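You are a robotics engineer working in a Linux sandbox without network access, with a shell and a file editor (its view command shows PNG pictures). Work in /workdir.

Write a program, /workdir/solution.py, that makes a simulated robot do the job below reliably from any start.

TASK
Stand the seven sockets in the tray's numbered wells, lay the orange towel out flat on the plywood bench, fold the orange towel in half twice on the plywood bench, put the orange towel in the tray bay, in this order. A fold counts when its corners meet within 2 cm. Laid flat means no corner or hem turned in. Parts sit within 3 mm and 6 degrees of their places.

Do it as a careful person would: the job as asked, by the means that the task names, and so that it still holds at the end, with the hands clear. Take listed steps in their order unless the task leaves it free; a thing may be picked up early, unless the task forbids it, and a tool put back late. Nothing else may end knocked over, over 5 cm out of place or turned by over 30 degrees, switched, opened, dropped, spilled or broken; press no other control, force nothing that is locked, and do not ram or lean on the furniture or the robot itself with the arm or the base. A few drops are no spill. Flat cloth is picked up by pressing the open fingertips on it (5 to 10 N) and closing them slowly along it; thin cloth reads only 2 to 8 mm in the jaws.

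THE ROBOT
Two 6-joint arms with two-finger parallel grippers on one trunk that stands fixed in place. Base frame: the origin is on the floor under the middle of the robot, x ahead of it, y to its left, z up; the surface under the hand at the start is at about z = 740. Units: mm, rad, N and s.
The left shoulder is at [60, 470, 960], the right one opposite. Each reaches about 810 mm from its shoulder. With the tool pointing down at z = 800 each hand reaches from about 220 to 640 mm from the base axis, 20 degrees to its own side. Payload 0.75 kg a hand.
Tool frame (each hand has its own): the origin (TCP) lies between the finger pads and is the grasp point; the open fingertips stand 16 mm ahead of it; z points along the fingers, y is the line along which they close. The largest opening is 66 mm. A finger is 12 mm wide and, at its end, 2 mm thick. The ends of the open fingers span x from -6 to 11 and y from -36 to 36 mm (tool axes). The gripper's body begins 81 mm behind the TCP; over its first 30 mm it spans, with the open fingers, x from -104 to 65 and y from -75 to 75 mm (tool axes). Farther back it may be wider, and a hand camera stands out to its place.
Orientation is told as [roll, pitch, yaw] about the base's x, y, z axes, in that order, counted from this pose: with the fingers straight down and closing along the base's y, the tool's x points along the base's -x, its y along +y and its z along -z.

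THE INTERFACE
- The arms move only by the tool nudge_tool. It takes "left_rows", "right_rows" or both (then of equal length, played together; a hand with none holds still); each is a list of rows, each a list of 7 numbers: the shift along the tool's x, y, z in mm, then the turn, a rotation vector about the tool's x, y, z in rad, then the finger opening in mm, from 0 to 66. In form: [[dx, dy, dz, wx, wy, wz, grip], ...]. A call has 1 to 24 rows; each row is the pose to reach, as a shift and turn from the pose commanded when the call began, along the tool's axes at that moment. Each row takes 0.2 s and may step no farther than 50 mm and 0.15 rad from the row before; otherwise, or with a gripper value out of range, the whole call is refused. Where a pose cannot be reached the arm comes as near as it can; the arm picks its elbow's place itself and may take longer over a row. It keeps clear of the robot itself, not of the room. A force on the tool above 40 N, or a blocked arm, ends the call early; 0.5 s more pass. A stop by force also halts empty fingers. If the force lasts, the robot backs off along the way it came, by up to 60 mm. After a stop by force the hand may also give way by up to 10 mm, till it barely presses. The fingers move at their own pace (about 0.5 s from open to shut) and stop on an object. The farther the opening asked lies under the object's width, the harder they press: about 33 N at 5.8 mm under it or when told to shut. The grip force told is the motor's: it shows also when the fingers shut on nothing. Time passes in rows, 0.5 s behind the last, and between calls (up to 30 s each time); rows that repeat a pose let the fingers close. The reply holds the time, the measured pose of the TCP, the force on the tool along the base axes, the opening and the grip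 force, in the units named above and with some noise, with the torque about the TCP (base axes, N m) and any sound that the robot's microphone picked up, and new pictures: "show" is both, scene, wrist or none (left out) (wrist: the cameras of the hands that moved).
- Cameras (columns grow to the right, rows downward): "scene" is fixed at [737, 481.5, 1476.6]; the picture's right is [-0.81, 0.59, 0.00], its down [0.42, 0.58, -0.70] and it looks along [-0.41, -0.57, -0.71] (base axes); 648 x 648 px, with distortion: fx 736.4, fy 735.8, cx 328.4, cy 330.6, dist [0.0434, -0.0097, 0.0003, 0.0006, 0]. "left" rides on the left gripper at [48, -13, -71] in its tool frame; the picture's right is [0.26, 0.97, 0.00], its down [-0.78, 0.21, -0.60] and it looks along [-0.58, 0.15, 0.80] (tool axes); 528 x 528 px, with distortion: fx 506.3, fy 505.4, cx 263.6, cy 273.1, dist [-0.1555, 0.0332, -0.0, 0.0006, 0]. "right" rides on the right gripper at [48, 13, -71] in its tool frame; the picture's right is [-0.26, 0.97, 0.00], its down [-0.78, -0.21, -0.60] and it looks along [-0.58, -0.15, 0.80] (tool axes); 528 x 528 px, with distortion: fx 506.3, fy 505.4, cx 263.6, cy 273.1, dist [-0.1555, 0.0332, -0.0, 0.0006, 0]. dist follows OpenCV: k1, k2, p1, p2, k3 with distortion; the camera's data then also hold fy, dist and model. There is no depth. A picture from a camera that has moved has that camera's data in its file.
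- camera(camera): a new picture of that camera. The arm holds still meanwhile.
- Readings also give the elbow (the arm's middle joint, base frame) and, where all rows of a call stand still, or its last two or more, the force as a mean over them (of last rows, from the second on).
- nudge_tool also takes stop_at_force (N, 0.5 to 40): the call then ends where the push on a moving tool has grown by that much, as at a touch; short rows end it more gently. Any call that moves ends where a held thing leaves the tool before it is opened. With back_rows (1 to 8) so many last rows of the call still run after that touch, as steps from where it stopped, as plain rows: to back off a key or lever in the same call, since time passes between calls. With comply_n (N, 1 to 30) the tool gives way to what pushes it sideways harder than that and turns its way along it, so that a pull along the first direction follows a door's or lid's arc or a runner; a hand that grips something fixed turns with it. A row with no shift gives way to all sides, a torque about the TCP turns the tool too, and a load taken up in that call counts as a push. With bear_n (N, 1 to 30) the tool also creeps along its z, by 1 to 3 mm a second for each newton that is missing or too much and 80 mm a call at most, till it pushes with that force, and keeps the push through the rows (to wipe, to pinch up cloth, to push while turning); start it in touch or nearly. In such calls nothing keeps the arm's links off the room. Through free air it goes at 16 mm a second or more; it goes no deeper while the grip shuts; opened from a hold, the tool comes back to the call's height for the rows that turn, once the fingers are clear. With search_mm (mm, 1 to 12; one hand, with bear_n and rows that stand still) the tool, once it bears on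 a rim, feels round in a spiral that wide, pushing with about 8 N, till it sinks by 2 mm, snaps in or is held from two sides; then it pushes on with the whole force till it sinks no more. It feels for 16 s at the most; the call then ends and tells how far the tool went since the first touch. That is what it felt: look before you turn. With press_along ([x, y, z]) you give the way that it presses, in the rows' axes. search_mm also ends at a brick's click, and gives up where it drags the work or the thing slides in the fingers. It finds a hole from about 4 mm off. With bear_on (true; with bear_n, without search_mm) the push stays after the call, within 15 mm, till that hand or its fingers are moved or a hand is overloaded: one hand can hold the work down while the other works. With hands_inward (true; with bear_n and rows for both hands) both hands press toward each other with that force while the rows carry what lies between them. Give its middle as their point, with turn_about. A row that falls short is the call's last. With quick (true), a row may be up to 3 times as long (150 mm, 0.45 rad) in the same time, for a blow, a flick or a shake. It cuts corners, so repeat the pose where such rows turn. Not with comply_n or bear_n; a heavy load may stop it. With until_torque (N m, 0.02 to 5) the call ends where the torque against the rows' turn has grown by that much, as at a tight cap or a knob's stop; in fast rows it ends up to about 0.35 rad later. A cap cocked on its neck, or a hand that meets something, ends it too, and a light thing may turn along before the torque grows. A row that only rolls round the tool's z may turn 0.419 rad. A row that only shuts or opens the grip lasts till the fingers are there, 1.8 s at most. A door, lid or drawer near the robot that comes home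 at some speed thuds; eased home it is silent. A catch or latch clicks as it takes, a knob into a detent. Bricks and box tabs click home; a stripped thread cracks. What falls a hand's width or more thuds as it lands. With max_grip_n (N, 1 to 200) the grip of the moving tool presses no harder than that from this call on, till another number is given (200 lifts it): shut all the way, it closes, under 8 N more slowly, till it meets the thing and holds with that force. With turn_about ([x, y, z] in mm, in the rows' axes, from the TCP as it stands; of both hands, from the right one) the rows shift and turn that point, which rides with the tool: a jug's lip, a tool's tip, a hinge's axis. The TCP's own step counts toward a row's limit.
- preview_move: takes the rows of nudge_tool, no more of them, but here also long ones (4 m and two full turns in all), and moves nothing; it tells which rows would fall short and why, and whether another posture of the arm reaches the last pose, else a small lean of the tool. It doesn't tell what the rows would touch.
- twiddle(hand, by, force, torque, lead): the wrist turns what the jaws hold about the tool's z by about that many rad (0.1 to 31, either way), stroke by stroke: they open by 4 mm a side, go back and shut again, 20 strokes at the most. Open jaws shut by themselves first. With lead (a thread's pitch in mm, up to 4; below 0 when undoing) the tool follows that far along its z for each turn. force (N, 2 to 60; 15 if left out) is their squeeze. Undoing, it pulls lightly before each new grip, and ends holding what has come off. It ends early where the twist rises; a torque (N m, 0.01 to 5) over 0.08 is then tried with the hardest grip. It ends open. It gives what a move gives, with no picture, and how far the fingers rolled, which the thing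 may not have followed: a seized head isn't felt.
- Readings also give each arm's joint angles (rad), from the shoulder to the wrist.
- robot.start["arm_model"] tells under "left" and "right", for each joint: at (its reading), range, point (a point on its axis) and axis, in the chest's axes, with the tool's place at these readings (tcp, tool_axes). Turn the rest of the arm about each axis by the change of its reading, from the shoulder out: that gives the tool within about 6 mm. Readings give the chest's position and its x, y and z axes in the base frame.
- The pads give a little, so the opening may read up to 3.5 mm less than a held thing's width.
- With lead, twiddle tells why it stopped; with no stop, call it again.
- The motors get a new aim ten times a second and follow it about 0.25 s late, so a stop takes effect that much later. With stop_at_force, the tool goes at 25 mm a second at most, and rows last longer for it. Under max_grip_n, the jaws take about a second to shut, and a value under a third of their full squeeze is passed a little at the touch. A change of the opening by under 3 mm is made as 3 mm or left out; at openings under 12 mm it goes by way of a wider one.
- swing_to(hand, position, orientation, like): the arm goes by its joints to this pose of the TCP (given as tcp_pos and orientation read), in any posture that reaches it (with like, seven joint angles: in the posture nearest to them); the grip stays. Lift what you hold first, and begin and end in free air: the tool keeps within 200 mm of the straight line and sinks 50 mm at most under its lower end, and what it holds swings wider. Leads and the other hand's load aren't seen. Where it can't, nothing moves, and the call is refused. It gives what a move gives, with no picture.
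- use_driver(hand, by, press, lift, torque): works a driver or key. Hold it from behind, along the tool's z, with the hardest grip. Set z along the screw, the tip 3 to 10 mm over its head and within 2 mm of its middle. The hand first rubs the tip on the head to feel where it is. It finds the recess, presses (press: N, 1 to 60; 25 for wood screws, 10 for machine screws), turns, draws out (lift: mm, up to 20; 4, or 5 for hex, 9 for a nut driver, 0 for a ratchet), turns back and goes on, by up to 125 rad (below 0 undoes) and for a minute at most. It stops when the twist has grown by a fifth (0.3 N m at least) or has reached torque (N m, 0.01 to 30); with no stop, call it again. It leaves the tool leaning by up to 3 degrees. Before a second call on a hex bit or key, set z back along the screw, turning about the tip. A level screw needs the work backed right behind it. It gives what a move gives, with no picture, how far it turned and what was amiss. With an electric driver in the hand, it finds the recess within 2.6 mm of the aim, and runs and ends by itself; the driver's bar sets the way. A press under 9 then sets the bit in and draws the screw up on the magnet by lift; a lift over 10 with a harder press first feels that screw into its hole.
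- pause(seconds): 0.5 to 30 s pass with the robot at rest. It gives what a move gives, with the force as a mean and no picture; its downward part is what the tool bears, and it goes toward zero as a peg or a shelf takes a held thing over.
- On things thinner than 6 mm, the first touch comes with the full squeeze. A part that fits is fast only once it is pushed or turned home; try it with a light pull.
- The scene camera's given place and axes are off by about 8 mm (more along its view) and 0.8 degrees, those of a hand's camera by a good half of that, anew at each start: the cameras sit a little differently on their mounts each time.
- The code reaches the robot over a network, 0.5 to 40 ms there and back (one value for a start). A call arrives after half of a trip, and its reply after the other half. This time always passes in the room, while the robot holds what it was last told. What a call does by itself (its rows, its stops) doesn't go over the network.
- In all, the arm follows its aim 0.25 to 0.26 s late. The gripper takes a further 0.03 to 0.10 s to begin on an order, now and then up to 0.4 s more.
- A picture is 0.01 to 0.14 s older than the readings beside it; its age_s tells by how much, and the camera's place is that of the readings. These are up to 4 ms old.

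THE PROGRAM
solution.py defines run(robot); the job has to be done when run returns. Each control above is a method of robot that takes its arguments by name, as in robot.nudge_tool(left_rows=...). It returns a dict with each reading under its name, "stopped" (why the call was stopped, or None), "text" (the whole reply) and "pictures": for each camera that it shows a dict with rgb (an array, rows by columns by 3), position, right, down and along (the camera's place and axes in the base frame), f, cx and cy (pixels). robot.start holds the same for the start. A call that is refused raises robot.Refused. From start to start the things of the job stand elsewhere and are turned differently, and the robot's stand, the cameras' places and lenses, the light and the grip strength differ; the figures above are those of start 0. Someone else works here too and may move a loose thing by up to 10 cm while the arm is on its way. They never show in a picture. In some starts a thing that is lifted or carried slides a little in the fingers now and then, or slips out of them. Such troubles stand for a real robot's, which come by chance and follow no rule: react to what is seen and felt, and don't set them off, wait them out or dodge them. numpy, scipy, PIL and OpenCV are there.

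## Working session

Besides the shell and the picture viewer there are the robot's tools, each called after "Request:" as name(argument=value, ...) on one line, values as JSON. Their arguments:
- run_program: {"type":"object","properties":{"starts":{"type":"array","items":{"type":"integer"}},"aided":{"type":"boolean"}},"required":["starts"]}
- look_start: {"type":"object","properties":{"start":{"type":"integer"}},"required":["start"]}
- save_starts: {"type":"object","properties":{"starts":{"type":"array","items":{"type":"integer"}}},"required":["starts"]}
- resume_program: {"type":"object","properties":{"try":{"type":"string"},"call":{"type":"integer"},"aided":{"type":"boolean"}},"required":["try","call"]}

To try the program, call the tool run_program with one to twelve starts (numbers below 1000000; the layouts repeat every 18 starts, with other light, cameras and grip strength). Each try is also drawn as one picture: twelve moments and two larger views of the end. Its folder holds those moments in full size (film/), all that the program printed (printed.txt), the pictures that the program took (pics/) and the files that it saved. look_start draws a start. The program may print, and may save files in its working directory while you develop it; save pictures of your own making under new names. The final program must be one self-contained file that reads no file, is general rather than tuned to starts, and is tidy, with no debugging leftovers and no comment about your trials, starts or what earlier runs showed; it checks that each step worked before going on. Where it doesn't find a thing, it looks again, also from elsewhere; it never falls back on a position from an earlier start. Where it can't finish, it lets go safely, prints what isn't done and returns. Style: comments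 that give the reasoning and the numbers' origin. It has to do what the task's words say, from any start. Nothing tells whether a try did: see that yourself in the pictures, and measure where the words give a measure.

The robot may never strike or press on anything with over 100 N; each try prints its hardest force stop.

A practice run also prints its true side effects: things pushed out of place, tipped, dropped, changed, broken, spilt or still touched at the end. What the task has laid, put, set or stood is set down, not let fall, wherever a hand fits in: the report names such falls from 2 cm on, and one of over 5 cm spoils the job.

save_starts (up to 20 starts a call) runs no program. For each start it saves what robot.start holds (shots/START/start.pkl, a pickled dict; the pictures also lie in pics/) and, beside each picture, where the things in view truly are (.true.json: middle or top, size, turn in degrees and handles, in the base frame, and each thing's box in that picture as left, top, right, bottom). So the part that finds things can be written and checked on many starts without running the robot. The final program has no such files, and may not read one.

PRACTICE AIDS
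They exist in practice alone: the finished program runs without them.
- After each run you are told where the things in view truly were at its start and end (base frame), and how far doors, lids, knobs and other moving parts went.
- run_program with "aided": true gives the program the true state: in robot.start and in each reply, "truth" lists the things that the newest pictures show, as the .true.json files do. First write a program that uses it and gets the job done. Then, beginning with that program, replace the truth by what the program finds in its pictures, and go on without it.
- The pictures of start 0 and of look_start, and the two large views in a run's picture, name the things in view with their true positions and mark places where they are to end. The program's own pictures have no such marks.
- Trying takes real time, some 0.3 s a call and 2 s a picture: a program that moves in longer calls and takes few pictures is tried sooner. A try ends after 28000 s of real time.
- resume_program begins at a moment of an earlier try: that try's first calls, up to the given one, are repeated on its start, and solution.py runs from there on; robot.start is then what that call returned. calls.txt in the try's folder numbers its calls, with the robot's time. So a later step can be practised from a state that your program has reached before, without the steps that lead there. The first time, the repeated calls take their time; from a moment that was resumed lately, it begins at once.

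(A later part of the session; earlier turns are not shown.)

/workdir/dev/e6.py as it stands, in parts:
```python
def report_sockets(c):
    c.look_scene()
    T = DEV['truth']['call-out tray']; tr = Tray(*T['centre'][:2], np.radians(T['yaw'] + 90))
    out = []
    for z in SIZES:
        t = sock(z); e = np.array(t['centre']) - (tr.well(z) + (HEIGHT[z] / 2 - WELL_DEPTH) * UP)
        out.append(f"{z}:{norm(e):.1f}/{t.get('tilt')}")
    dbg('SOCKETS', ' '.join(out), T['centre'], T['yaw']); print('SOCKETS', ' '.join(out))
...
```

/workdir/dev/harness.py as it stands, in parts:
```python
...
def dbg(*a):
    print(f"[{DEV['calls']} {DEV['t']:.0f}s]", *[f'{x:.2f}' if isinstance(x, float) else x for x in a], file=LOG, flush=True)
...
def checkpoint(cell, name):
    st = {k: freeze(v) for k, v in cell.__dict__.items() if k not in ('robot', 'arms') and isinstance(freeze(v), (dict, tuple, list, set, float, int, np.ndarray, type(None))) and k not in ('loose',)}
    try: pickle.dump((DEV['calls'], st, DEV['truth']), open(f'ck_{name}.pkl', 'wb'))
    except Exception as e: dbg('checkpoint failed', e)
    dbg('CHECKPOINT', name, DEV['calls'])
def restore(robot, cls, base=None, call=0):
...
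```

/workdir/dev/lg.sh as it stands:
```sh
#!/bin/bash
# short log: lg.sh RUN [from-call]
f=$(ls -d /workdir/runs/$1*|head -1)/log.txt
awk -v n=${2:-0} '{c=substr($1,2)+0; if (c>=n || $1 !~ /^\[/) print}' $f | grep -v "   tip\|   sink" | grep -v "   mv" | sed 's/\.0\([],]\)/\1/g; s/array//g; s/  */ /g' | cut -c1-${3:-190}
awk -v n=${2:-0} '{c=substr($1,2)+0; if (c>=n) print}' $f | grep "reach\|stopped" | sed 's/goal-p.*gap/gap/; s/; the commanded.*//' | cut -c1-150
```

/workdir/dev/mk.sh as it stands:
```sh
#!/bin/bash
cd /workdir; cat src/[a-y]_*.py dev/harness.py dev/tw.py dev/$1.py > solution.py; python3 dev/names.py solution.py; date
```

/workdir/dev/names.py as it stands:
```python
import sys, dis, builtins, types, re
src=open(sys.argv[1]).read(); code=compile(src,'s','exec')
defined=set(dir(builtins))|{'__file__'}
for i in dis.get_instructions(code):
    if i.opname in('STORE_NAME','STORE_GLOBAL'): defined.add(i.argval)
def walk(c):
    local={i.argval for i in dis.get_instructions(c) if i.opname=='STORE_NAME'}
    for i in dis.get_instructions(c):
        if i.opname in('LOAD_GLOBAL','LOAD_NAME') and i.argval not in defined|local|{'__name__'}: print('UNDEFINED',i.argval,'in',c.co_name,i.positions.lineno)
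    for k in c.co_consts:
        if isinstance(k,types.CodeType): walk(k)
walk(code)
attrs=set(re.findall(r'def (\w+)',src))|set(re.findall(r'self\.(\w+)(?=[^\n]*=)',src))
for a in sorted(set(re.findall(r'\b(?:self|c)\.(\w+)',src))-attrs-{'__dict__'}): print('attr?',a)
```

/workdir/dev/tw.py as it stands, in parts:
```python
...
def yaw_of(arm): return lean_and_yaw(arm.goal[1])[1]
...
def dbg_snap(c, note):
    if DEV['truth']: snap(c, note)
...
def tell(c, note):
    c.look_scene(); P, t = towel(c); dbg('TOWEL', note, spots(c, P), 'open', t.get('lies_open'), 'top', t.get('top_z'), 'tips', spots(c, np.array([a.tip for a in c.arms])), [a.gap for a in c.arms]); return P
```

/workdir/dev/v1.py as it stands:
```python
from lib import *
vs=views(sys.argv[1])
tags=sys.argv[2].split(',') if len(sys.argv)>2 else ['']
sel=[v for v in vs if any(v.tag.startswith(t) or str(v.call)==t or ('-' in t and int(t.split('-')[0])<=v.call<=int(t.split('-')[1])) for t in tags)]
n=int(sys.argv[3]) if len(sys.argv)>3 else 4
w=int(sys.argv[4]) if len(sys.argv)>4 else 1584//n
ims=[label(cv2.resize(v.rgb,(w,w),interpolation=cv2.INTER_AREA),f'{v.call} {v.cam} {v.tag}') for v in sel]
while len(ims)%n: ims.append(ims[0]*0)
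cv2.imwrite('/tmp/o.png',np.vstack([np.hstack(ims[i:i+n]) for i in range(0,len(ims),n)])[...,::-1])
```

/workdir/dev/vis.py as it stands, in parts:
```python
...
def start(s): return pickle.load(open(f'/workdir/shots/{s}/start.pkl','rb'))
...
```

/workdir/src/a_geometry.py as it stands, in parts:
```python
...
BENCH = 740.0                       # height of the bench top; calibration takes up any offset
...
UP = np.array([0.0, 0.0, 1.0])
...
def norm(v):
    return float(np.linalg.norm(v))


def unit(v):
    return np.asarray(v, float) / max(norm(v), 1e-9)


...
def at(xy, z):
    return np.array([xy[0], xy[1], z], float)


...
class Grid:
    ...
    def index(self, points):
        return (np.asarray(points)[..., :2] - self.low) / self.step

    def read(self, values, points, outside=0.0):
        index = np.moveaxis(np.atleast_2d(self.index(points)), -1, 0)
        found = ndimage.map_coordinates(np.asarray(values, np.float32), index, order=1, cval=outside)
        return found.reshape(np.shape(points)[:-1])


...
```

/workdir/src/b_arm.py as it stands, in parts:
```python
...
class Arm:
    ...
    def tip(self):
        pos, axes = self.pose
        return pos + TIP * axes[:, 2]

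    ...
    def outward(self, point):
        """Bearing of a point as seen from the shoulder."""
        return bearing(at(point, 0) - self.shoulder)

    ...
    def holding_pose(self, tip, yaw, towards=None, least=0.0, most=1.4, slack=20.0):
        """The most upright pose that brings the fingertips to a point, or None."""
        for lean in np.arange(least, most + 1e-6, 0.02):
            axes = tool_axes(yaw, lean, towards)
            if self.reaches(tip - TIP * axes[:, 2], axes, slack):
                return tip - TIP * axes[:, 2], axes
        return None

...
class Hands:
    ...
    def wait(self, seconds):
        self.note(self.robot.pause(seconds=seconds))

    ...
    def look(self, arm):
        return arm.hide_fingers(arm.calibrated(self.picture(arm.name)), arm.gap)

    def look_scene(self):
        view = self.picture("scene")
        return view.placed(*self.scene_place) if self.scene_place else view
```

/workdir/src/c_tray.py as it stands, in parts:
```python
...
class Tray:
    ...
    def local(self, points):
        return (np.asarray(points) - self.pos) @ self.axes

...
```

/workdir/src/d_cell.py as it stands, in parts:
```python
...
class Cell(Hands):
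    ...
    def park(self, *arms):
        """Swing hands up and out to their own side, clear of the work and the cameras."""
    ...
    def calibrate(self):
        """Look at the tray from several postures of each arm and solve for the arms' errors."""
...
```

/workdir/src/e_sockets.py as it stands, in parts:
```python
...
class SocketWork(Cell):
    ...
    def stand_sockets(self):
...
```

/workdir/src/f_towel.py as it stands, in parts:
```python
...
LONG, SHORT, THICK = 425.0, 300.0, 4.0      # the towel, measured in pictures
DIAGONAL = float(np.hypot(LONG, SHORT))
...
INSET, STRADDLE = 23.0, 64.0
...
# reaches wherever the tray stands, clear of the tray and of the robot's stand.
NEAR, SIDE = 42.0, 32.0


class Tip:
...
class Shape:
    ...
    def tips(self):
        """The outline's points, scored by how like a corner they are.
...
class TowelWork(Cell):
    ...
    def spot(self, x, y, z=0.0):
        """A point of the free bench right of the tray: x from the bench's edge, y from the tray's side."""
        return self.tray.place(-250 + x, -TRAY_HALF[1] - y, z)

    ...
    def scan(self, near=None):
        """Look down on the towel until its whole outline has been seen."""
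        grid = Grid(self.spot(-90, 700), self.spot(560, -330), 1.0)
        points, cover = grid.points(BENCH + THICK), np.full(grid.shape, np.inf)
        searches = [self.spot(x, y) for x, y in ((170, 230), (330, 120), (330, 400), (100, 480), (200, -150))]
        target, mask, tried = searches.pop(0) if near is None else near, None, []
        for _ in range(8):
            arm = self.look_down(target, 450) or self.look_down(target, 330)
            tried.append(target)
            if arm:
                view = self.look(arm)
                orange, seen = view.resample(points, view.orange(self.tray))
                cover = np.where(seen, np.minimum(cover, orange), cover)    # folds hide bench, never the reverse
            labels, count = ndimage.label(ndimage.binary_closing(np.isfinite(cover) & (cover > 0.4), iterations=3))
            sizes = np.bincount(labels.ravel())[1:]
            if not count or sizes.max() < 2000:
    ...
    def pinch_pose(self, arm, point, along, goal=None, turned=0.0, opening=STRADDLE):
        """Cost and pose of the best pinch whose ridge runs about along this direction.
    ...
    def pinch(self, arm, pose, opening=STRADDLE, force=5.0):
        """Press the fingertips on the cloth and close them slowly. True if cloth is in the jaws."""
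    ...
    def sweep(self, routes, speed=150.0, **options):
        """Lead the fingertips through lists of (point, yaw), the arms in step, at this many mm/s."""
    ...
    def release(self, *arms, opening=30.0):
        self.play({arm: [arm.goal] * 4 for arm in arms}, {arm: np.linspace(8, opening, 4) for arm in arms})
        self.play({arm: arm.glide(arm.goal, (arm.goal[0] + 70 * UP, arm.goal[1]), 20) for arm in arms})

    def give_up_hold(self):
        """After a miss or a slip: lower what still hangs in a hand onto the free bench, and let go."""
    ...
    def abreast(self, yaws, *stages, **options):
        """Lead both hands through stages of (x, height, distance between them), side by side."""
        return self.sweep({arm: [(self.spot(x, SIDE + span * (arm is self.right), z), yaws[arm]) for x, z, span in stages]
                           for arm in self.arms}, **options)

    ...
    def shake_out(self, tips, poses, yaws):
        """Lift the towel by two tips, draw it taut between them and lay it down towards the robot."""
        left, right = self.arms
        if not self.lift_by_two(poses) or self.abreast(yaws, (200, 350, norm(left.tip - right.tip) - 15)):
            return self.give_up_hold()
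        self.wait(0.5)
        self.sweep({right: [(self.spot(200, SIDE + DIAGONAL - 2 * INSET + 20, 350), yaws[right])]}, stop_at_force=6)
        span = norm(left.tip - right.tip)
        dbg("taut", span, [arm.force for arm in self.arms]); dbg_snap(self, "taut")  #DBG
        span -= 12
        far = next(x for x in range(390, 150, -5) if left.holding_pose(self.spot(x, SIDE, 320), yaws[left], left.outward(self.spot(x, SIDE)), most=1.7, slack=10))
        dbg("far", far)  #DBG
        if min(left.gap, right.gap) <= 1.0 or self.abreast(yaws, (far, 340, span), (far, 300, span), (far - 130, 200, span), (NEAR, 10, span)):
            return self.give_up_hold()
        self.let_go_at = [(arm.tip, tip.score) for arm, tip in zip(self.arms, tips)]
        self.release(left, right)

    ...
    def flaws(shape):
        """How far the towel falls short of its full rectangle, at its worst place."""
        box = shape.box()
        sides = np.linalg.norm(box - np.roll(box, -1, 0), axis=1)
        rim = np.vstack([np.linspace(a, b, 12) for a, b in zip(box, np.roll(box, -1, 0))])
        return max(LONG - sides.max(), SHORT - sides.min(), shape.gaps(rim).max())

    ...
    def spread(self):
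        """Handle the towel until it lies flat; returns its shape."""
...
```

```bash
cd /workdir; dev/lg.sh 018 246 200 | grep -v "^ \|flaws"| head -90; cd dev; python3 v1.py 018 tell 6
```

```text
[305 512s] restored 011_start7
[305 512s] yaws [-0.32578941093978714, -2.291749929030603]
[308 516s] TOWEL hang [[248, 434, 103], [185, 422, 359], [165, 28, 333], [242, 32, 95]] open 0.16 top 1099.00 tips [[181, 47, 330], [202, 412, 345]] [3.7, 3.7]
[309 518s] go None 7 2.00
[311 520s] TOWEL far [[321, 430, 99], [265, 430, 355], [245, 27, 334], [339, 34, 114]] open 0.17 top 1100.00 tips [[262, 45, 340], [282, 421, 340]] [3.7, 3.7]
[312 524s] go None 18 4.10
[313 524s] TOWEL static [[268, 442, 3], [31, 438, 26], [26, 27, 41], [256, 4, 3]] open 0.79 top 789.00 tips [[39, 42, 22], [48, 427, 11]] [4.1, 3.7]
[314 527s] go None 13 3.20
[316 532s] go None 15 3.50
[317 532s] TOWEL swing 270 340 5 8 0 [[218, 455, 3], [31, 440, 29], [26, 29, 39], [241, 20, 3]] open 0.70 top 787.00 tips [[39, 43, 20], [48, 430, 15]] [3.7, 3.7]
[318 536s] go None 13 3.20
[320 542s] go None 16 4.10
[321 542s] TOWEL swing 270 380 5 9 0 [[145, 455, 3], [33, 444, 23], [25, 29, 40], [195, 23, 3]] open 0.49 top 787.00 tips [[37, 43, 21], [49, 430, 13]] [4.1, 3.7]
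[322 545s] go None 13 3.20
[324 550s] go None 11 3.20
[325 550s] TOWEL swing 265 340 2 5 1 [[224, 445, 3], [34, 445, 23], [25, 29, 41], [223, 8, 3]] open 0.70 top 789.00 tips [[37, 43, 23], [48, 430, 14]] [3.7, 4.1]
[326 553s] go None 13 3.20
[328 559s] go None 11 3.60
[329 559s] TOWEL swing 265 380 2 5 1 [[219, 446, 3], [33, 444, 20], [29, 30, 40], [222, 8, 3]] open 0.70 top 788.00 tips [[40, 43, 23], [47, 429, 11]] [3.7, 3.7]
[330 562s] go None 13 3.20
[332 567s] go None 13 3.30
[333 567s] TOWEL swing 265 330 3 6 1 [[216, 447, 3], [34, 445, 22], [27, 29, 38], [221, 9, 3]] open 0.70 top 785.00 tips [[38, 42, 21], [47, 431, 13]] [3.7, 3.7]
[334 571s] go None 13 3.20
[336 576s] go None 10 3.50
[337 576s] TOWEL swing 265 400 2 4 1 [[192, 444, 3], [35, 446, 21], [28, 29, 37], [196, 8, 3]] open 0.56 top 785.00 tips [[39, 41, 21], [48, 431, 11]] [3.7, 3.7]
[338 580s] go None 17 4.00
[340 583s] TOWEL hang [[-9, 454, 82], [8, 441, 327], [7, 23, 322], [33, 23, 75]] open 0.15 top 1072.00 tips [[17, 38, 311], [21, 427, 318]] [3.7, 3.7]
[341 586s] go None 13 3.20
[342 586s] TOWEL half [[40, 444, 9], [185, 440, 143], [176, 24, 150], [111, 36, 3]] open 0.56 top 901.00 tips [[190, 39, 141], [198, 427, 133]] [3.7, 3.7]
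[343 588s] go None 11 2.70
[344 588s] TOWEL fold 20 200 135 [[38, 445, 9], [63, 444, 23], [58, 28, 37], [110, 37, 3]] open 0.44 top 786.00 tips [[70, 41, 22], [76, 429, 14]] [3.7, 3.7]
[345 592s] go None 17 4.00
[347 595s] TOWEL hang [[-36, 451, 87], [10, 440, 328], [7, 21, 318], [39, 28, 68]] open 0.15 top 1073.00 tips [[17, 37, 306], [23, 427, 319]] [3.7, 3.7]
[348 598s] go None 13 3.20
[349 598s] TOWEL half [[54, 446, 9], [214, 440, 145], [205, 25, 146], [119, 41, 3]] open 0.62 top 899.00 tips [[220, 40, 140], [227, 427, 135]] [3.7, 3.7]
[350 601s] go None 11 2.80
[351 601s] TOWEL fold 20 230 135 [[51, 447, 11], [64, 443, 22], [58, 27, 36], [110, 42, 3]] open 0.44 top 785.00 tips [[69, 40, 22], [77, 429, 12]] [3.7, 3.7]
[352 605s] go None 17 3.90
[354 607s] TOWEL hang [[-37, 450, 86], [9, 441, 328], [5, 22, 317], [43, 30, 68]] open 0.13 top 1073.00 tips [[15, 38, 305], [22, 428, 319]] [3.7, 3.7]
[355 611s] go None 13 3.30
[356 611s] TOWEL half [[29, 446, 8], [155, 442, 144], [148, 27, 152], [89, 31, 3]] open 0.51 top 903.00 tips [[161, 42, 142], [168, 429, 134]] [3.7, 3.7]
[357 614s] go None 11 2.80
[358 614s] TOWEL fold 20 170 135 [[29, 446, 9], [62, 444, 22], [57, 29, 37], [89, 31, 2]] open 0.46 top 785.00 tips [[68, 41, 22], [75, 430, 13]] [3.7, 3.7]
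[363 628s] TOWEL released [[26, 449, 8], [54, 456, 20], [100, 38, 19], [84, 37, 3]] open 0.46 top 777.00 tips [[79, -525, 271], [81, 280, 267]] [66, 66]
[369 636s] SCAN area 0.45 open 0.46 top 777.00 [[278, -572, 748], [306, -579, 760], [353, -162, 759], [337, -160, 743]] [ 31.3 420.5 22.6 416.1]
[369 636s] real time 330.78
[306 514s]    mv l tip [ 435.3 -170.4 1069.3] gap 3.70 stopped in row 3 (left hand): the force on the tool changed by as much as was asked
[306 514s]    mv r tip [ 454.6 -536.2 1085.1] gap 3.70 stopped in row 3 (left hand): the force on the tool changed by as much as was asked
```

View /tmp/o.png

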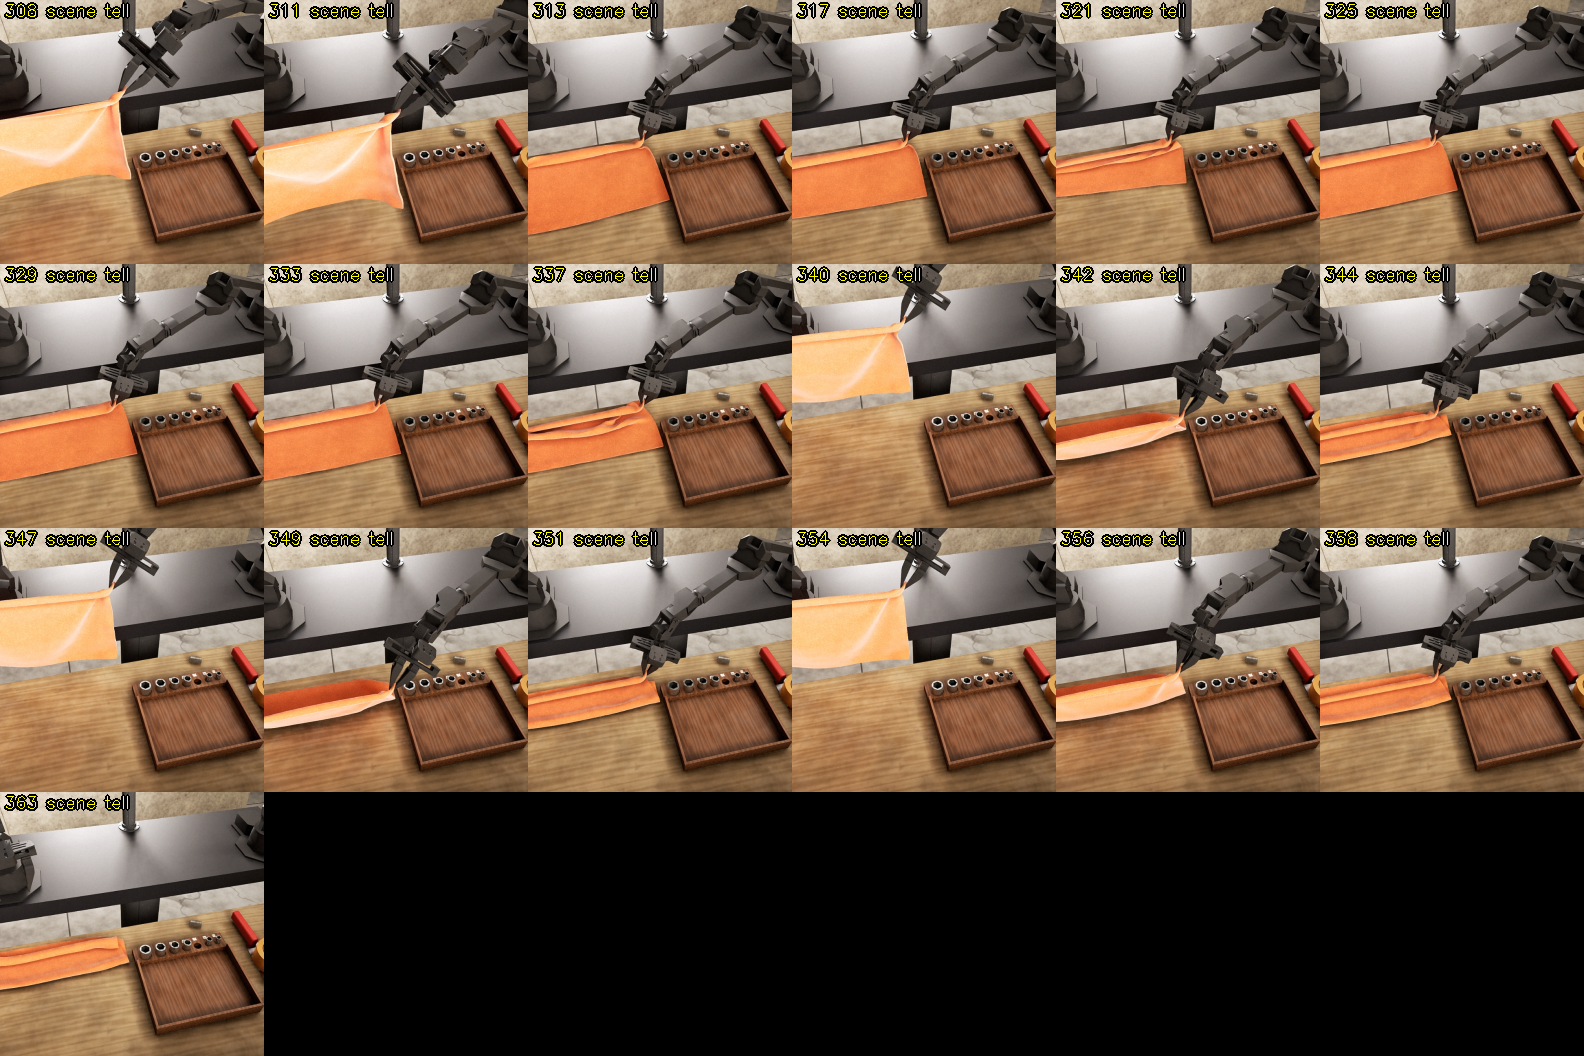

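```bash
cd /workdir && python3 - <<'EOF'
p='src/f_towel.py'; s=open(p).read()
a=s.index('        self.wait(0.5)\n        self.sweep({right: [(self.spot(200'); b=s.index('        self.let_go_at = [(arm.tip, tip.score) for arm')
s=s[:a]+'''        span = DIAGONAL - 2 * INSET if norm(tips[0].point - tips[1].point) > LONG + 20 else LONG - 1.4 * INSET
        dbg_snap(self, "hang")  #DBG
        far = next(x for x in range(390, 150, -5) if left.holding_pose(self.spot(x, SIDE, 260), yaws[left], left.outward(self.spot(x, SIDE)), most=1.7, slack=10))
        if self.abreast(yaws, (far, 320, span), (far, 270, span), (far - 25, 215, span), (NEAR + 40, 45, span), (NEAR, 10, span)):
            return self.give_up_hold()
        dbg_snap(self, "laid")  #DBG
'''+s[b:]
s=s.replace("for _ in range(8):\n            shape = self.scan()","for _ in range(ROUNDS):\n            shape = self.scan()")
s=s.replace("NEAR, SIDE = 42.0, 32.0\n","NEAR, SIDE = 42.0, 32.0\nROUNDS = 8\n")
open(p,'w').write(s)
EOF
cat dev/e6.py
cat >> dev/tw.py <<'EOF'
def pull(c, arm, point, inward, target, inset=INSET, lift=18, look=False):
    hold = at(point, BENCH) + inset * inward; pose = c.pinch_pose(arm, hold, inward)[1]
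    if pose is None: dbg('no pose'); return
    ok = c.pinch(arm, pose); y = yaw_of(arm)
    if look: c.look(arm)
    goal = at(target, BENCH) + inset * inward
    s = c.sweep({arm: [(hold + lift * UP, y), (goal + lift * UP, y), (goal + 6 * UP, y)]}, speed=100)
    if look: c.look(arm)
    c.release(arm); dbg('pulled', ok, s)
class Job(SocketWork, TowelWork): pass
EOF
cat > dev/t7.py <<'EOF'
def fresh(robot):
    global ROUNDS
    c = Job(robot); c.calibrate()
    try: c.stand_sockets()
    except Stuck as e: dbg('STUCK', e)
    c.park(*c.arms); checkpoint(c, 'sockets'); c.look_scene(); report_sockets(c)
    ROUNDS = 3
    try: c.spread()
    except Stuck as e: dbg('STUCK', e); c.scan()
    c.park(*c.arms); checkpoint(c, 'spread')
def experiment(robot):
    if robot.start['t'] < 1: return fresh(robot)
    c = restore(robot, TowelWork, '011_start7', 313); L, R = c.arms
    yaws = {a: yaw_of(a) for a in c.arms}; span = 400
    c.look(L); c.look(R)
    c.abreast(yaws, (100, 200, span), (200, 320, span), (280, 320, span)); c.look(L); c.look(R)
    c.abreast(yaws, (280, 270, span), (255, 215, span)); tell(c, 'touch')
    c.abreast(yaws, (60, 70, span), (-35, 50, span)); tell(c, 'over'); c.look(L); c.look(R)
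    c.release(L, R); c.park(L); P = tell(c, 'released'); c.scan(); checkpoint(c, 'over')
    goal = [c.spot(335, 445), c.spot(35, 445), c.spot(35, 20), c.spot(335, 20)]
    for k in (3, 0, 1, 2):
        P = tell(c, f'before {k}')
        if c.tray.local(P[k])[0] < -245: continue
        u = unit(at(unit(P[k - 1] - P[k]) + unit(P[(k + 1) % 4] - P[k]), 0))
        pull(c, R, P[k], u, goal[k], look=True)
        if k == 0: c.scan()
    tell(c, 'end'); dbg('flaws', c.flaws(c.scan())); c.park(L, R); checkpoint(c, 'flat')
EOF
grep -n "def \|^class" src/e_sockets.py | sed -n 8,40p
```

```text
def report_sockets(c):
    c.look_scene()
    T = DEV['truth']['call-out tray']; tr = Tray(*T['centre'][:2], np.radians(T['yaw'] + 90))
    out = []
    for z in SIZES:
        t = sock(z); e = np.array(t['centre']) - (tr.well(z) + (HEIGHT[z] / 2 - WELL_DEPTH) * UP)
        out.append(f"{z}:{norm(e):.1f}/{t.get('tilt')}")
    dbg('SOCKETS', ' '.join(out), T['centre'], T['yaw']); print('SOCKETS', ' '.join(out))
def experiment(robot):
    c = SocketWork(robot); c.calibrate(); checkpoint(c, 'cal')
    try: c.stand_sockets()
    except Stuck as e: dbg('STUCK', e)
    c.park(*c.arms); checkpoint(c, 'sockets'); report_sockets(c)
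49:    def carried(self, old, new):
54:    def outline(self, eye):
74:    def fitted(self, view, shifts, turns=(), blurs=(0.8, 0.55, 0.4, 0.28, 0.25, 0.25), count=300):
108:def spot_standing(view, tray, near, reach):
133:class SocketWork(Cell):
136:    def __init__(self, robot):
142:    def in_well(self, size):
145:    def obstacles(self, without=None):
150:    def remember(self, sockets):
157:    def survey(self, first=None):
175:    def close_look(self, arm, socket):
184:    def best_grasp(self, arm, socket, lean, spare, others):
197:    def plan(self, socket, goal):
207:    def stopover(self, socket):
219:    def pick(self, arm, socket, pose):
233:    def let_go(self, arm, opening):
239:    def look_in_hand(self, arm, expected):
254:    def follow_tray(self, view, hidden):
269:    def sink(self, arm, held, axes):
298:    def seat(self, arm, held, pose):
321:    def set_down(self, arm, held, goal, pose):
333:    def check_well(self, arm, size):
341:    def transfer(self, socket):
375:    def stand_sockets(self):
```

```bash
cd /workdir && sed -n 1,9p dev/e6.py >> dev/tw.py && sed -i 's/; print(.SOCKETS., . ..join(out))//' dev/tw.py && dev/mk.sh t7 && sed -n 106,386p src/e_sockets.py
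```

```text
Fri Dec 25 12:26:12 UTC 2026


def spot_standing(view, tray, near, reach):
    """The upright sockets that a picture shows on the bench round a point.

    Rings of each size are tried all over the picture, rectified at the height of the mouths;
    the best places are then fitted with the whole outline of the sizes that come into question.
    """
    grid, level = Grid(near[:2] - reach, near[:2] + reach, 0.8), BENCH + HEIGHT[17]
    flat = view.rectified(grid, level)
    edges = flat.edges(1.2) * flat.free
    offset = (np.indices((53, 53)).T - 26) @ [1, 1j] * grid.step
    scores = []
    for size in SIZES:
        rings = sum(np.exp(-((np.abs(offset) - radius) / 0.9) ** 2) for radius in (DIAMETER[size] / 2 - 0.3, 0.53 * size))
        kernel = rings * np.exp(2j * np.angle(offset)) / rings.sum()
        scores.append(sum(cv2.filter2D(part(edges).astype(np.float32), -1, part(kernel)) for part in (np.real, np.imag)))
    found = []
    for index in peaks(np.max(scores, 0) * (tray.distance(grid.points(level)) > 4), 10, 0.25)[:10]:
        pixel, likely = view.project(at(grid.place(index), level)), np.argmax([score[index] for score in scores])
        guesses = [Socket(size, at(view.hit(pixel, BENCH + HEIGHT[size]), BENCH)) for size in SIZES[max(likely - 1, 0):likely + 3]]
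        best = max((guess.fitted(view, np.diag([1, 1, 0.5]), count=200) for guess in guesses), key=lambda fit: fit.score)
        if best.score > SURE:
            found.append(best)
    return found


class SocketWork(Cell):
    """Finds the sockets and stands each in its well."""

    def __init__(self, robot):
        super().__init__(robot)
        self.loose = []         # sockets known to be outside their wells
        self.seated = set()     # sizes seen standing in their wells
        self.cloth = []         # points of the bench seen covered by the towel

    def in_well(self, size):
        return Socket(size, self.tray.well(size) - WELL_DEPTH * UP)

    def obstacles(self, without=None):
        return [s for s in self.loose if s is not without] + [self.in_well(size) for size in self.seated]

    # ---- finding ----

    def remember(self, sockets):
        """Note sightings; of two at one place the surer stands."""
        for socket in sockets:
            same = [s for s in self.loose if norm(s.foot + s.top - socket.foot - socket.top) < 30]
            if all(socket.score > s.score for s in same):
                self.loose = [s for s in self.loose if s not in same] + [socket]

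    def survey(self, first=None):
        """Look down on the bench, place after place, until all loose sockets are found."""
        strip = [self.tray.place(-170, y, 30) for y in (130, -30, -190, -350)]
        wider = [self.tray.place(x, y, 30) for x, y in ((-190, 270), (-200, 50), (-200, -110), (-60, -260), (-150, -480),
                                                        (30, 0), (-30, 230), (80, -260), (60, -450))]
        self.loose, self.cloth = [], []
        for target in ([] if first is None else [at(first, BENCH + 30)]) + strip + wider:
            arm = self.look_down(target, 330)
            if arm:
                view = self.look(arm)
                self.remember(spot_standing(view, self.tray, target, 190))
                places = Grid(target - 190, target + 190, 6).points(BENCH + 10)
                orange, seen = view.resample(places, view.orange(self.tray))
                self.cloth += list(places[seen & (orange > 0.5)])
                dbg("survey", target, [(s.size, s.foot[:2].round(1), round(s.score, 2)) for s in self.loose])  #DBG
            if len(self.loose) + len(self.seated) >= len(SIZES):
                return

    def close_look(self, arm, socket):
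        """The socket as seen from just behind the grasp, or None if it is no longer there."""
        view = self.look(arm)
        seen = spot_standing(view, self.tray, socket.foot, 45)
        seen = [s for s in seen if norm(s.foot - socket.foot) < 12]
        return max(seen, key=lambda s: s.score, default=None)

    # ---- planning ----

    def best_grasp(self, arm, socket, lean, spare, others):
        """Cost, yaw and pose of the roomiest grasp with this lean."""
        best = (np.inf, None, None)
        for yaw in np.arange(48) * np.pi / 24:
            pos, axes = socket.grasp(yaw, lean)
            if axes[2, 2] < -0.6 and arm.reaches(pos, axes) and arm.reaches(pos + 70 * UP, axes, 10):
                cost = 0.5 * abs(arm.angles(pos, axes)[5])
                if cost < best[0]:
                    room = self.clearance((pos, axes), 2 * socket.radius + spare, others, self.cloth)
                    cost += 0.12 * max(8 - room, 0) ** 2
                    best = min(best, (cost, yaw, (pos, axes)), key=lambda option: option[0])
        return best

    def plan(self, socket, goal):
        """The cheapest way to make socket into goal: cost, arm, and the tool's pose at both."""
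        others, best = self.obstacles(socket), (np.inf, None, None, None)
        for lean in np.arange(0, 0.61, 0.1):
            for arm in self.arms:
                if 8 * lean ** 2 < best[0]:
                    start, end = (self.best_grasp(arm, s, lean, spare, others) for s, spare in ((socket, 14), (goal, 10)))
                    best = min(best, (start[0] + end[0] + 8 * lean ** 2, arm, start[2], end[2]), key=lambda option: option[0])
        return best

    def stopover(self, socket):
        """A free place on the bench from which the socket can go on to its well."""
        places = [self.tray.place(x, y - self.tray.pos[1], 0) for x in (-205, -180) for y in range(-150, 151, 25)]
        for foot in sorted(places, key=lambda place: abs(place[1])):
            goal = Socket(socket.size, foot)
            if all(s.distance(foot + 10 * UP) > goal.radius + 18 for s in self.obstacles(socket)):
                if self.plan(socket, goal)[0] + self.plan(goal, self.in_well(socket.size))[0] < 10:
                    return goal
        return None

    # ---- handling ----

    def pick(self, arm, socket, pose):
        """Grasp the socket; True if the fingers' gap fits its size (the pads give by 3.5 mm)."""
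        miss = self.creep(arm, pose, pose[1][:, 2], (42, 22, 8, 0), grip=2 * socket.radius + 14)
        for _ in range(2):
            if norm(miss) > 2.5:
                miss = self.creep(arm, pose, UP, (0,))
        dbg("pick miss", miss)  #DBG
        if norm(miss) < 5:
            self.set_grip(arm, 0, rows=2)
            if -4.0 < arm.gap - 2 * socket.radius < 0.5:
                return True
        self.let_go(arm, 2 * socket.radius + 14)
        return False

    def let_go(self, arm, opening):
        """Open the fingers and draw them back along their length."""
        self.set_grip(arm, opening, rows=2)
        pos, axes = arm.goal
        self.move(arm, (pos + axes[:, 2] * 70 / axes[2, 2], axes), step=18)

    def look_in_hand(self, arm, expected):
        """Measure how the socket sits in the fingers. Returns it, or None, and the picture."""
        view, (x, y, z) = self.look(arm), arm.pose[1].T
        bare = view.placed(view.pos, view.axes)
        bare.free = np.ones_like(view.free)
        held = expected.fitted(bare, [2 * x, 1.5 * y, 2 * z], [0.03 * x, 0.06 * y])
        if held.score < 0.6:        # it has slid or pivoted on the pads
            guesses = [Socket(held.size, arm.tip + turn(pivot * y) @ (expected.foot - arm.tip) + slide * z, turn(pivot * y) @ expected.axes)
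                       for slide in (-4, 0, 5, 10, 15) for pivot in (-0.4, -0.2, 0, 0.2, 0.4)]
            held = max((guess.fitted(bare, [3 * x, 1.5 * y, 3 * z], [0.03 * x, 0.1 * y], (1.2, 0.8, 0.55, 0.4, 0.28), 200)
                        for guess in guesses), key=lambda fit: fit.score)
        held = held.fitted(bare, [0.5 * x, 0.4 * y, 0.5 * z], [0.012 * x, 0.02 * y], (0.28, 0.25, 0.2, 0.2))
        dbg("in hand", held.score, "foot", arm.pose[1].T @ (held.foot - arm.tip), "change", arm.pose[1].T @ (held.foot - expected.foot), np.degrees(held.tilt))  #DBG
        return held if held.score > SURE else None, view

    def follow_tray(self, view, hidden):
        """Correct the tray's place by a close picture; False if it is not about where it was."""
        for socket in hidden:
            view.hide(socket.body(), 4)
        fitted, _, agree = fit_to_tray(view, self.tray, (14, 9, 6, 4, 3), [0.002, 0.002, 0.012, 3, 3, 0.5])
        if agree < 14:
            return False
        back = view.axes.T @ fitted.axes
        pivot = self.tray.well(hidden[0].size)
        moved = Tray(0, 0, self.tray.yaw + turn_vector(back)[2])
        moved.pos[:2] = (view.pos + back @ (pivot - fitted.pos) - moved.axes @ self.tray.local(pivot))[:2]
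        dbg("tray", agree, moved.well(hidden[0].size) - pivot, np.degrees(moved.yaw - self.tray.yaw))  #DBG
        self.tray = moved
        return True

    def sink(self, arm, held, axes):
        """Feel the held socket into its well with the tool turned to axes; True once it is in.

        Every move leaves the wrist about a millimetre off, which is all the play there is. So
        the foot is kept pressed on the rim by some 3 N (the arm yields 1 mm to a newton) and
        steered by the readings, in a widening spiral, until it sinks. Harder, it would pivot
        between the pads or drag the tray.
        """
        well, (pos, now) = self.tray.well(held.size), arm.pose
        hold = now.T @ (held.foot - pos)
        enough = min(WELL_DEPTH, (axes @ (TIP * UP - hold))[2] - 5.5 * abs(axes[2, 0])) - 3
        self.creep(arm, (well + 2 * UP - axes @ hold, axes), -UP, (32, 18, 8, 3, 0))
        lag, push, last = (arm.goal[0] - arm.pose[0])[2], 3.0, -np.inf
        for step in range(18):
            pos, now = arm.pose
            miss = well - pos - now @ hold
            dbg("   sink", step, miss)  #DBG
            if miss[2] > enough:
                return True
            if miss[2] > 2:     # inside: the wall steers, and only its friction has to be overcome
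                push, steer = push + 1.5 if miss[2] < last + 1 else 3.5, 0.3 * miss
            else:
                push, steer = 3.0, 0.8 * (miss + 0.16 * max(step - 5, 0) * heading(2.0 * step))
            if push > 9:
                break
            last = miss[2]
            self.play({arm: [(at(arm.goal[0] + steer, pos[2] + lag - push), arm.goal[1])]})
        return False

    def seat(self, arm, held, pose):
        """Bring the held socket over its well and stand it there. False if it is lost or will not go in."""
        axes = pose[1]
        for _ in range(5):
            hold = arm.pose[1].T @ (held.foot - arm.pose[0])
            # Looking from behind the grasp shows the well's rim beside the socket's foot.
            over = self.tray.well(held.size) - axes @ hold + axes[:, 2] * (TRAVEL - 3 - BENCH - TRAY_ROW_TOP) / axes[2, 2]
            before = arm.pose
            self.move(arm, (at(arm.goal[0], max(arm.goal[0][2], over[2] + 8)), arm.goal[1]), (over + 8 * UP, axes), (over, axes), step=30)
            if arm.gap < held.radius:
                return False
            held, view = self.look_in_hand(arm, held.carried(before, arm.pose))
            if held is None:
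                return False
            self.follow_tray(view, [held] + self.obstacles())
            before = arm.pose
            axes = turn(np.cross(held.axes[:, 2], UP)) @ before[1]
            if self.sink(arm, held, axes):
                self.let_go(arm, 2 * held.radius + 10)
                return True
            held = held.carried(before, arm.pose)
        return False

    def set_down(self, arm, held, goal, pose):
        """Put the held socket on the bench."""
        before = arm.pose
        over = pose[0] + (TRAVEL - BENCH) * UP
        self.move(arm, (at(arm.goal[0], over[2]), arm.goal[1]), (over, pose[1]), step=30)
        if arm.gap > held.radius:
            held = self.look_in_hand(arm, held.carried(before, arm.pose))[0] or held.carried(before, arm.pose)
            axes = turn(np.cross(held.axes[:, 2], goal.axes[:, 2])) @ arm.pose[1]
            self.creep(arm, (goal.foot - axes @ arm.pose[1].T @ (held.foot - arm.pose[0]), axes), -UP, (30, 12, 3, -2))
            self.let_go(arm, 2 * held.radius + 14)
            self.loose.append(goal)

    def check_well(self, arm, size):
        """True if the hand's camera shows the socket standing on the floor of its well."""
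        self.set_grip(arm, OPEN)
        view, wanted = self.look(arm), self.in_well(size)
        seen = wanted.fitted(view, np.diag([1.5, 1.5, 2]), 0.03 * np.eye(3)[:2])
        dbg("check", size, seen.score, seen.top - wanted.top, np.degrees(seen.tilt))  #DBG
        return seen.score > 0.45 and norm(seen.top - wanted.top) < 3

    def transfer(self, socket):
        """Take one socket a step nearer to its well. False if things are not as believed."""
        for _ in range(3):
            goal = self.in_well(socket.size)
            cost, arm, start, end = self.plan(socket, goal)
            if cost > 6:
                goal = self.stopover(socket) or goal
                cost, arm, start, end = self.plan(socket, goal)
            dbg("TRANSFER", socket.size, socket.foot, "to", goal.foot, cost, arm and arm.name)  #DBG
            if arm is None:
                return False
            self.park(self.other(arm))
            self.travel(arm, (start[0] + start[1][:, 2] * 62 / start[1][2, 2], start[1]), grip=OPEN)
            seen = self.close_look(arm, socket)
            dbg("close", seen and (seen.size, seen.foot - socket.foot, seen.score))  #DBG
            if seen is None:
                return False
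            self.loose.remove(socket)
            if seen.size == socket.size and norm(seen.foot - socket.foot) < 4:
                break
            self.loose.append(seen)
            socket = seen
        else:
            return False
        if not self.pick(arm, seen, (start[0] + at(seen.foot - socket.foot, 0), start[1])):
            return False
        if self.tray.distance(goal.foot) > 0:
            self.set_down(arm, seen, goal, end)
            return goal in self.loose
        if self.seat(arm, seen, end) and self.check_well(arm, seen.size):
            self.seated.add(seen.size)
            return True
        return False

    def stand_sockets(self):
        self.survey()
        for _ in range(4 * len(SIZES)):
            if len(self.seated) == len(SIZES):
                return
            if not self.loose:
                break
            # The roomiest first: each one gone makes room for the rest.
            socket = min(self.loose, key=lambda s: self.plan(s, self.in_well(s.size))[0])
            if not self.transfer(socket):
                self.survey(socket.foot)
        raise Stuck(f"sockets not in their wells: {sorted(set(SIZES) - self.seated)}")Traceback (most recent call last):
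  File "/workdir/dev/names.py", line 2, in <module>
    src=open(sys.argv[1]).read(); code=compile(src,'s','exec')
                                       ~~~~~~~^^^^^^^^^^^^^^^^
  File "s", line 1651
    def fresh(robot):
    ^^^
IndentationError: expected an indented block after function definition on line 1650
```

Request:
resume_program(try="018_start7", call=313, aided=true)

```text
start 7: the program crashed; ended at 524 s after 0 calls; force stops 0; side effects: hand towel is still touched; picture: runs/019_start7/film.png
truly, at the start (base frame, mm): eleven millimetre socket middle [296.0, -11.0, 758.0], turned 20.0 degrees; thirteen millimetre socket middle [345.0, -321.0, 759.0], turned 14.0 degrees; fifteen millimetre socket middle [342.0, 53.0, 760.0], turned 80.0 degrees; seventeen millimetre socket middle [289.0, 154.0, 760.0], turned -101.0 degrees; nineteen millimetre socket middle [296.0, 104.0, 761.0], turned 170.0 degrees; twenty-two millimetre socket middle [310.0, -58.0, 762.0], turned -64.0 degrees; twenty-four millimetre socket middle [311.0, -169.0, 762.0], turned 144.0 degrees; orange towel middle [505.0, -298.0, 760.0], its own corners [[544.0, -317.0, 743.0], [581.0, -206.0, 743.0], [344.0, -308.0, 743.0], [519.0, -434.0, 743.0]], 27% lying open; plywood bench top [600.0, -140.0, 740.0], turned 90.0 degrees; tray bay top [527.0, 23.0, 748.0], turned -90.0 degrees; call-out tray middle [502.0, 23.0, 760.0], turned -90.0 degrees; red tape gun middle [459.0, 269.0, 769.0], turned 2.0 degrees
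truly, at the end (base frame, mm): eleven millimetre socket middle [403.0, 145.0, 766.0], turned 40.0 degrees; thirteen millimetre socket middle [402.0, 114.0, 767.0], turned 42.0 degrees; fifteen millimetre socket middle [305.0, 112.0, 751.0], turned 155.0 degrees; seventeen millimetre socket middle [402.0, 43.0, 768.0], turned -81.0 degrees; nineteen millimetre socket middle [403.0, 2.0, 769.0], turned -179.0 degrees; twenty-two millimetre socket middle [402.0, -42.0, 770.0], turned -68.0 degrees; twenty-four millimetre socket middle [402.0, -89.0, 770.0], turned 135.0 degrees; orange towel middle [381.0, -349.0, 746.0], its own corners [[520.0, -564.0, 743.0], [283.0, -560.0, 766.0], [278.0, -149.0, 781.0], [508.0, -126.0, 743.0]], 79% lying open; plywood bench top [600.0, -140.0, 740.0], turned 90.0 degrees; tray bay top [528.0, 23.0, 748.0], turned -90.0 degrees; call-out tray middle [502.0, 23.0, 760.0], turned -90.0 degrees
Traceback (most recent call last):
  File "solution.py", line 1651
    def fresh(robot):
    ^^^
IndentationError: expected an indented block after function definition on line 1650
```

Request:
run_program(starts=[0,1,2,11], aided=true)

```text
start 0: the program crashed; ended at 0 s after 0 calls; force stops 0; side effects: none; picture: runs/020_start0/film.png
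truly, at the start (base frame, mm): eleven millimetre socket middle [329.0, 24.0, 758.0], turned -109.0 degrees; thirteen millimetre socket middle [319.0, -224.0, 759.0], turned -147.0 degrees; fifteen millimetre socket middle [295.0, 210.0, 760.0], turned -49.0 degrees; seventeen millimetre socket middle [326.0, 152.0, 760.0], turned 106.0 degrees; nineteen millimetre socket middle [317.0, 74.0, 761.0], turned 0.0 degrees; twenty-two millimetre socket middle [310.0, 261.0, 762.0], turned -85.0 degrees; twenty-four millimetre socket middle [315.0, -83.0, 762.0], turned 14.0 degrees; orange towel middle [524.0, -190.0, 761.0], its own corners [[568.0, -199.0, 743.0], [568.0, -84.0, 743.0], [385.0, -269.0, 743.0], [617.0, -289.0, 743.0]], 27% lying open; plywood bench top [600.0, -40.0, 740.0], turned 90.0 degrees; tray bay top [527.0, 123.0, 748.0], turned -90.0 degrees; call-out tray middle [502.0, 123.0, 760.0], turned -90.0 degrees; red tape gun middle [459.0, 369.0, 769.0], turned 2.0 degrees
truly, at the end (base frame, mm): eleven millimetre socket middle [329.0, 24.0, 758.0], turned -109.0 degrees; thirteen millimetre socket middle [319.0, -224.0, 759.0], turned -147.0 degrees; fifteen millimetre socket middle [295.0, 210.0, 760.0], turned -49.0 degrees; seventeen millimetre socket middle [326.0, 152.0, 760.0], turned 106.0 degrees; nineteen millimetre socket middle [317.0, 74.0, 761.0], turned 0.0 degrees; twenty-two millimetre socket middle [310.0, 261.0, 762.0], turned -85.0 degrees; twenty-four millimetre socket middle [315.0, -83.0, 762.0], turned 14.0 degrees; orange towel middle [524.0, -190.0, 761.0], its own corners [[568.0, -199.0, 743.0], [568.0, -84.0, 743.0], [385.0, -269.0, 743.0], [617.0, -289.0, 743.0]], 27% lying open; plywood bench top [600.0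, -40.0, 740.0], turned 90.0 degrees; tray bay top [527.0, 123.0, 748.0], turned -90.0 degrees; call-out tray middle [502.0, 123.0, 760.0], turned -90.0 degrees; red tape gun middle [459.0, 369.0, 769.0], turned 2.0 degrees
Traceback (most recent call last):
  File "solution.py", line 1651
    def fresh(robot):
    ^^^
IndentationError: expected an indented block after function definition on line 1650

start 1: the program crashed; ended at 0 s after 0 calls; force stops 0; side effects: none; picture: runs/020_start1/film.png
truly, at the start (base frame, mm): eleven millimetre socket middle [325.0, -152.0, 758.0], turned 41.0 degrees; thirteen millimetre socket middle [272.0, 320.0, 759.0], turned -174.0 degrees; fifteen millimetre socket middle [273.0, 426.0, 760.0], turned 55.0 degrees; seventeen millimetre socket middle [322.0, 289.0, 760.0], turned 128.0 degrees; nineteen millimetre socket middle [371.0, 16.0, 761.0], turned -147.0 degrees; twenty-two millimetre socket middle [329.0, 212.0, 762.0], turned 25.0 degrees; twenty-four millimetre socket middle [307.0, 53.0, 762.0], turned 67.0 degrees; orange towel middle [518.0, -94.0, 760.0], its own corners [[552.0, -121.0, 743.0], [616.0, -29.0, 743.0], [364.0, -40.0, 743.0], [504.0, -233.0, 749.0]], 28% lying open; plywood bench top [600.0, 60.0, 740.0], turned 90.0 degrees; tray bay top [527.0, 223.0, 748.0], turned -90.0 degrees; call-out tray middle [502.0, 223.0, 760.0], turned -90.0 degrees
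truly, at the end (base frame, mm): eleven millimetre socket middle [325.0, -152.0, 758.0], turned 41.0 degrees; thirteen millimetre socket middle [272.0, 320.0, 759.0], turned -174.0 degrees; fifteen millimetre socket middle [273.0, 426.0, 760.0], turned 55.0 degrees; seventeen millimetre socket middle [322.0, 289.0, 760.0], turned 128.0 degrees; nineteen millimetre socket middle [371.0, 16.0, 761.0], turned -147.0 degrees; twenty-two millimetre socket middle [329.0, 212.0, 762.0], turned 25.0 degrees; twenty-four millimetre socket middle [307.0, 53.0, 762.0], turned 67.0 degrees; orange towel middle [518.0, -94.0, 760.0], its own corners [[552.0, -121.0, 743.0], [616.0, -29.0, 743.0], [364.0, -40.0, 743.0], [504.0, -233.0, 749.0]], 28% lying open; plywood bench top [600.0, 60.0, 740.0], turned 90.0 degrees; tray bay top [527.0, 223.0, 748.0], turned -90.0 degrees; call-out tray middle [502.0, 223.0, 760.0], turned -90.0 degrees
Traceback (most recent call last):
  File "solution.py", line 1651
    def fresh(robot):
    ^^^
IndentationError: expected an indented block after function definition on line 1650

start 2: the program crashed; ended at 0 s after 0 calls; force stops 0; side effects: none; picture: runs/020_start2/film.png
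truly, at the start (base frame, mm): eleven millimetre socket middle [325.0, -57.0, 758.0], turned 30.0 degrees; thirteen millimetre socket middle [354.0, 191.0, 759.0], turned 61.0 degrees; fifteen millimetre socket middle [308.0, 195.0, 760.0], turned 0.0 degrees; seventeen millimetre socket middle [377.0, 263.0, 760.0], turned -69.0 degrees; nineteen millimetre socket middle [338.0, 6.0, 761.0], turned 1.0 degrees; twenty-two millimetre socket middle [383.0, 71.0, 762.0], turned 100.0 degrees; twenty-four millimetre socket middle [395.0, -58.0, 762.0], turned -160.0 degrees; orange towel middle [556.0, -116.0, 761.0], its own corners [[589.0, -135.0, 743.0], [633.0, -26.0, 743.0], [396.0, -119.0, 745.0], [583.0, -251.0, 743.0]], 27% lying open; plywood bench top [650.0, 10.0, 740.0], turned 90.0 degrees; tray bay top [577.0, 173.0, 748.0], turned -90.0 degrees; call-out tray middle [552.0, 173.0, 760.0], turned -90.0 degrees; red tape gun middle [509.0, 419.0, 769.0], turned 2.0 degrees
truly, at the end (base frame, mm): eleven millimetre socket middle [325.0, -57.0, 758.0], turned 30.0 degrees; thirteen millimetre socket middle [354.0, 191.0, 759.0], turned 61.0 degrees; fifteen millimetre socket middle [308.0, 195.0, 760.0], turned 0.0 degrees; seventeen millimetre socket middle [377.0, 263.0, 760.0], turned -69.0 degrees; nineteen millimetre socket middle [338.0, 6.0, 761.0], turned 1.0 degrees; twenty-two millimetre socket middle [383.0, 71.0, 762.0], turned 100.0 degrees; twenty-four millimetre socket middle [395.0, -58.0, 762.0], turned -160.0 degrees; orange towel middle [556.0, -116.0, 761.0], its own corners [[589.0, -135.0, 743.0], [633.0, -26.0, 743.0], [396.0, -119.0, 745.0], [583.0, -251.0, 743.0]], 27% lying open; plywood bench top [650.0, 10.0, 740.0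], turned 90.0 degrees; tray bay top [577.0, 173.0, 748.0], turned -90.0 degrees; call-out tray middle [552.0, 173.0, 760.0], turned -90.0 degrees; red tape gun middle [509.0, 419.0, 769.0], turned 2.0 degrees
Traceback (most recent call last):
  File "solution.py", line 1651
    def fresh(robot):
    ^^^
IndentationError: expected an indented block after function definition on line 1650

start 11: the program crashed; ended at 0 s after 0 calls; force stops 0; side effects: none; picture: runs/020_start11/film.png
truly, at the start (base frame, mm): eleven millimetre socket middle [373.0, 64.0, 758.0], turned -134.0 degrees; thirteen millimetre socket middle [321.0, -17.0, 759.0], turned 43.0 degrees; fifteen millimetre socket middle [348.0, 115.0, 760.0], turned 88.0 degrees; seventeen millimetre socket middle [387.0, 107.0, 760.0], turned 180.0 degrees; nineteen millimetre socket middle [349.0, 161.0, 761.0], turned 49.0 degrees; twenty-two millimetre socket middle [382.0, 5.0, 762.0], turned 97.0 degrees; twenty-four millimetre socket middle [386.0, -213.0, 762.0], turned 0.0 degrees; orange towel middle [527.0, -201.0, 762.0], its own corners [[557.0, -231.0, 743.0], [619.0, -133.0, 743.0], [378.0, -192.0, 744.0], [561.0, -327.0, 743.0]], 25% lying open; plywood bench top [650.0, -40.0, 740.0], turned 90.0 degrees; tray bay top [577.0, 123.0, 748.0], turned -90.0 degrees; call-out tray middle [552.0, 123.0, 760.0], turned -90.0 degrees; red tape gun middle [509.0, 369.0, 769.0], turned 2.0 degrees
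truly, at the end (base frame, mm): eleven millimetre socket middle [373.0, 64.0, 758.0], turned -134.0 degrees; thirteen millimetre socket middle [321.0, -17.0, 759.0], turned 43.0 degrees; fifteen millimetre socket middle [348.0, 115.0, 760.0], turned 88.0 degrees; seventeen millimetre socket middle [387.0, 107.0, 760.0], turned 180.0 degrees; nineteen millimetre socket middle [349.0, 161.0, 761.0], turned 49.0 degrees; twenty-two millimetre socket middle [382.0, 5.0, 762.0], turned 97.0 degrees; twenty-four millimetre socket middle [386.0, -213.0, 762.0], turned 0.0 degrees; orange towel middle [527.0, -201.0, 762.0], its own corners [[557.0, -231.0, 743.0], [619.0, -133.0, 743.0], [378.0, -192.0, 744.0], [561.0, -327.0, 743.0]], 25% lying open; plywood bench top [650.0, -40.0, 740.0], turned 90.0 degrees; tray bay top [577.0, 123.0, 748.0], turned -90.0 degrees; call-out tray middle [552.0, 123.0, 760.0], turned -90.0 degrees; red tape gun middle [509.0, 369.0, 769.0], turned 2.0 degrees
Traceback (most recent call last):
  File "solution.py", line 1651
    def fresh(robot):
    ^^^
IndentationError: expected an indented block after function definition on line 1650
```

```bash
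cd /workdir && sed -i '$ d' dev/tw.py && tail -3 dev/tw.py && dev/mk.sh t7 && python3 -c "import solution; print('ok')"
```

```text
        t = sock(z); e = np.array(t['centre']) - (tr.well(z) + (HEIGHT[z] / 2 - WELL_DEPTH) * UP)
        out.append(f"{z}:{norm(e):.1f}/{t.get('tilt')}")
    dbg('SOCKETS', ' '.join(out), T['centre'], T['yaw'])
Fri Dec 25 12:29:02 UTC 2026
ok
```

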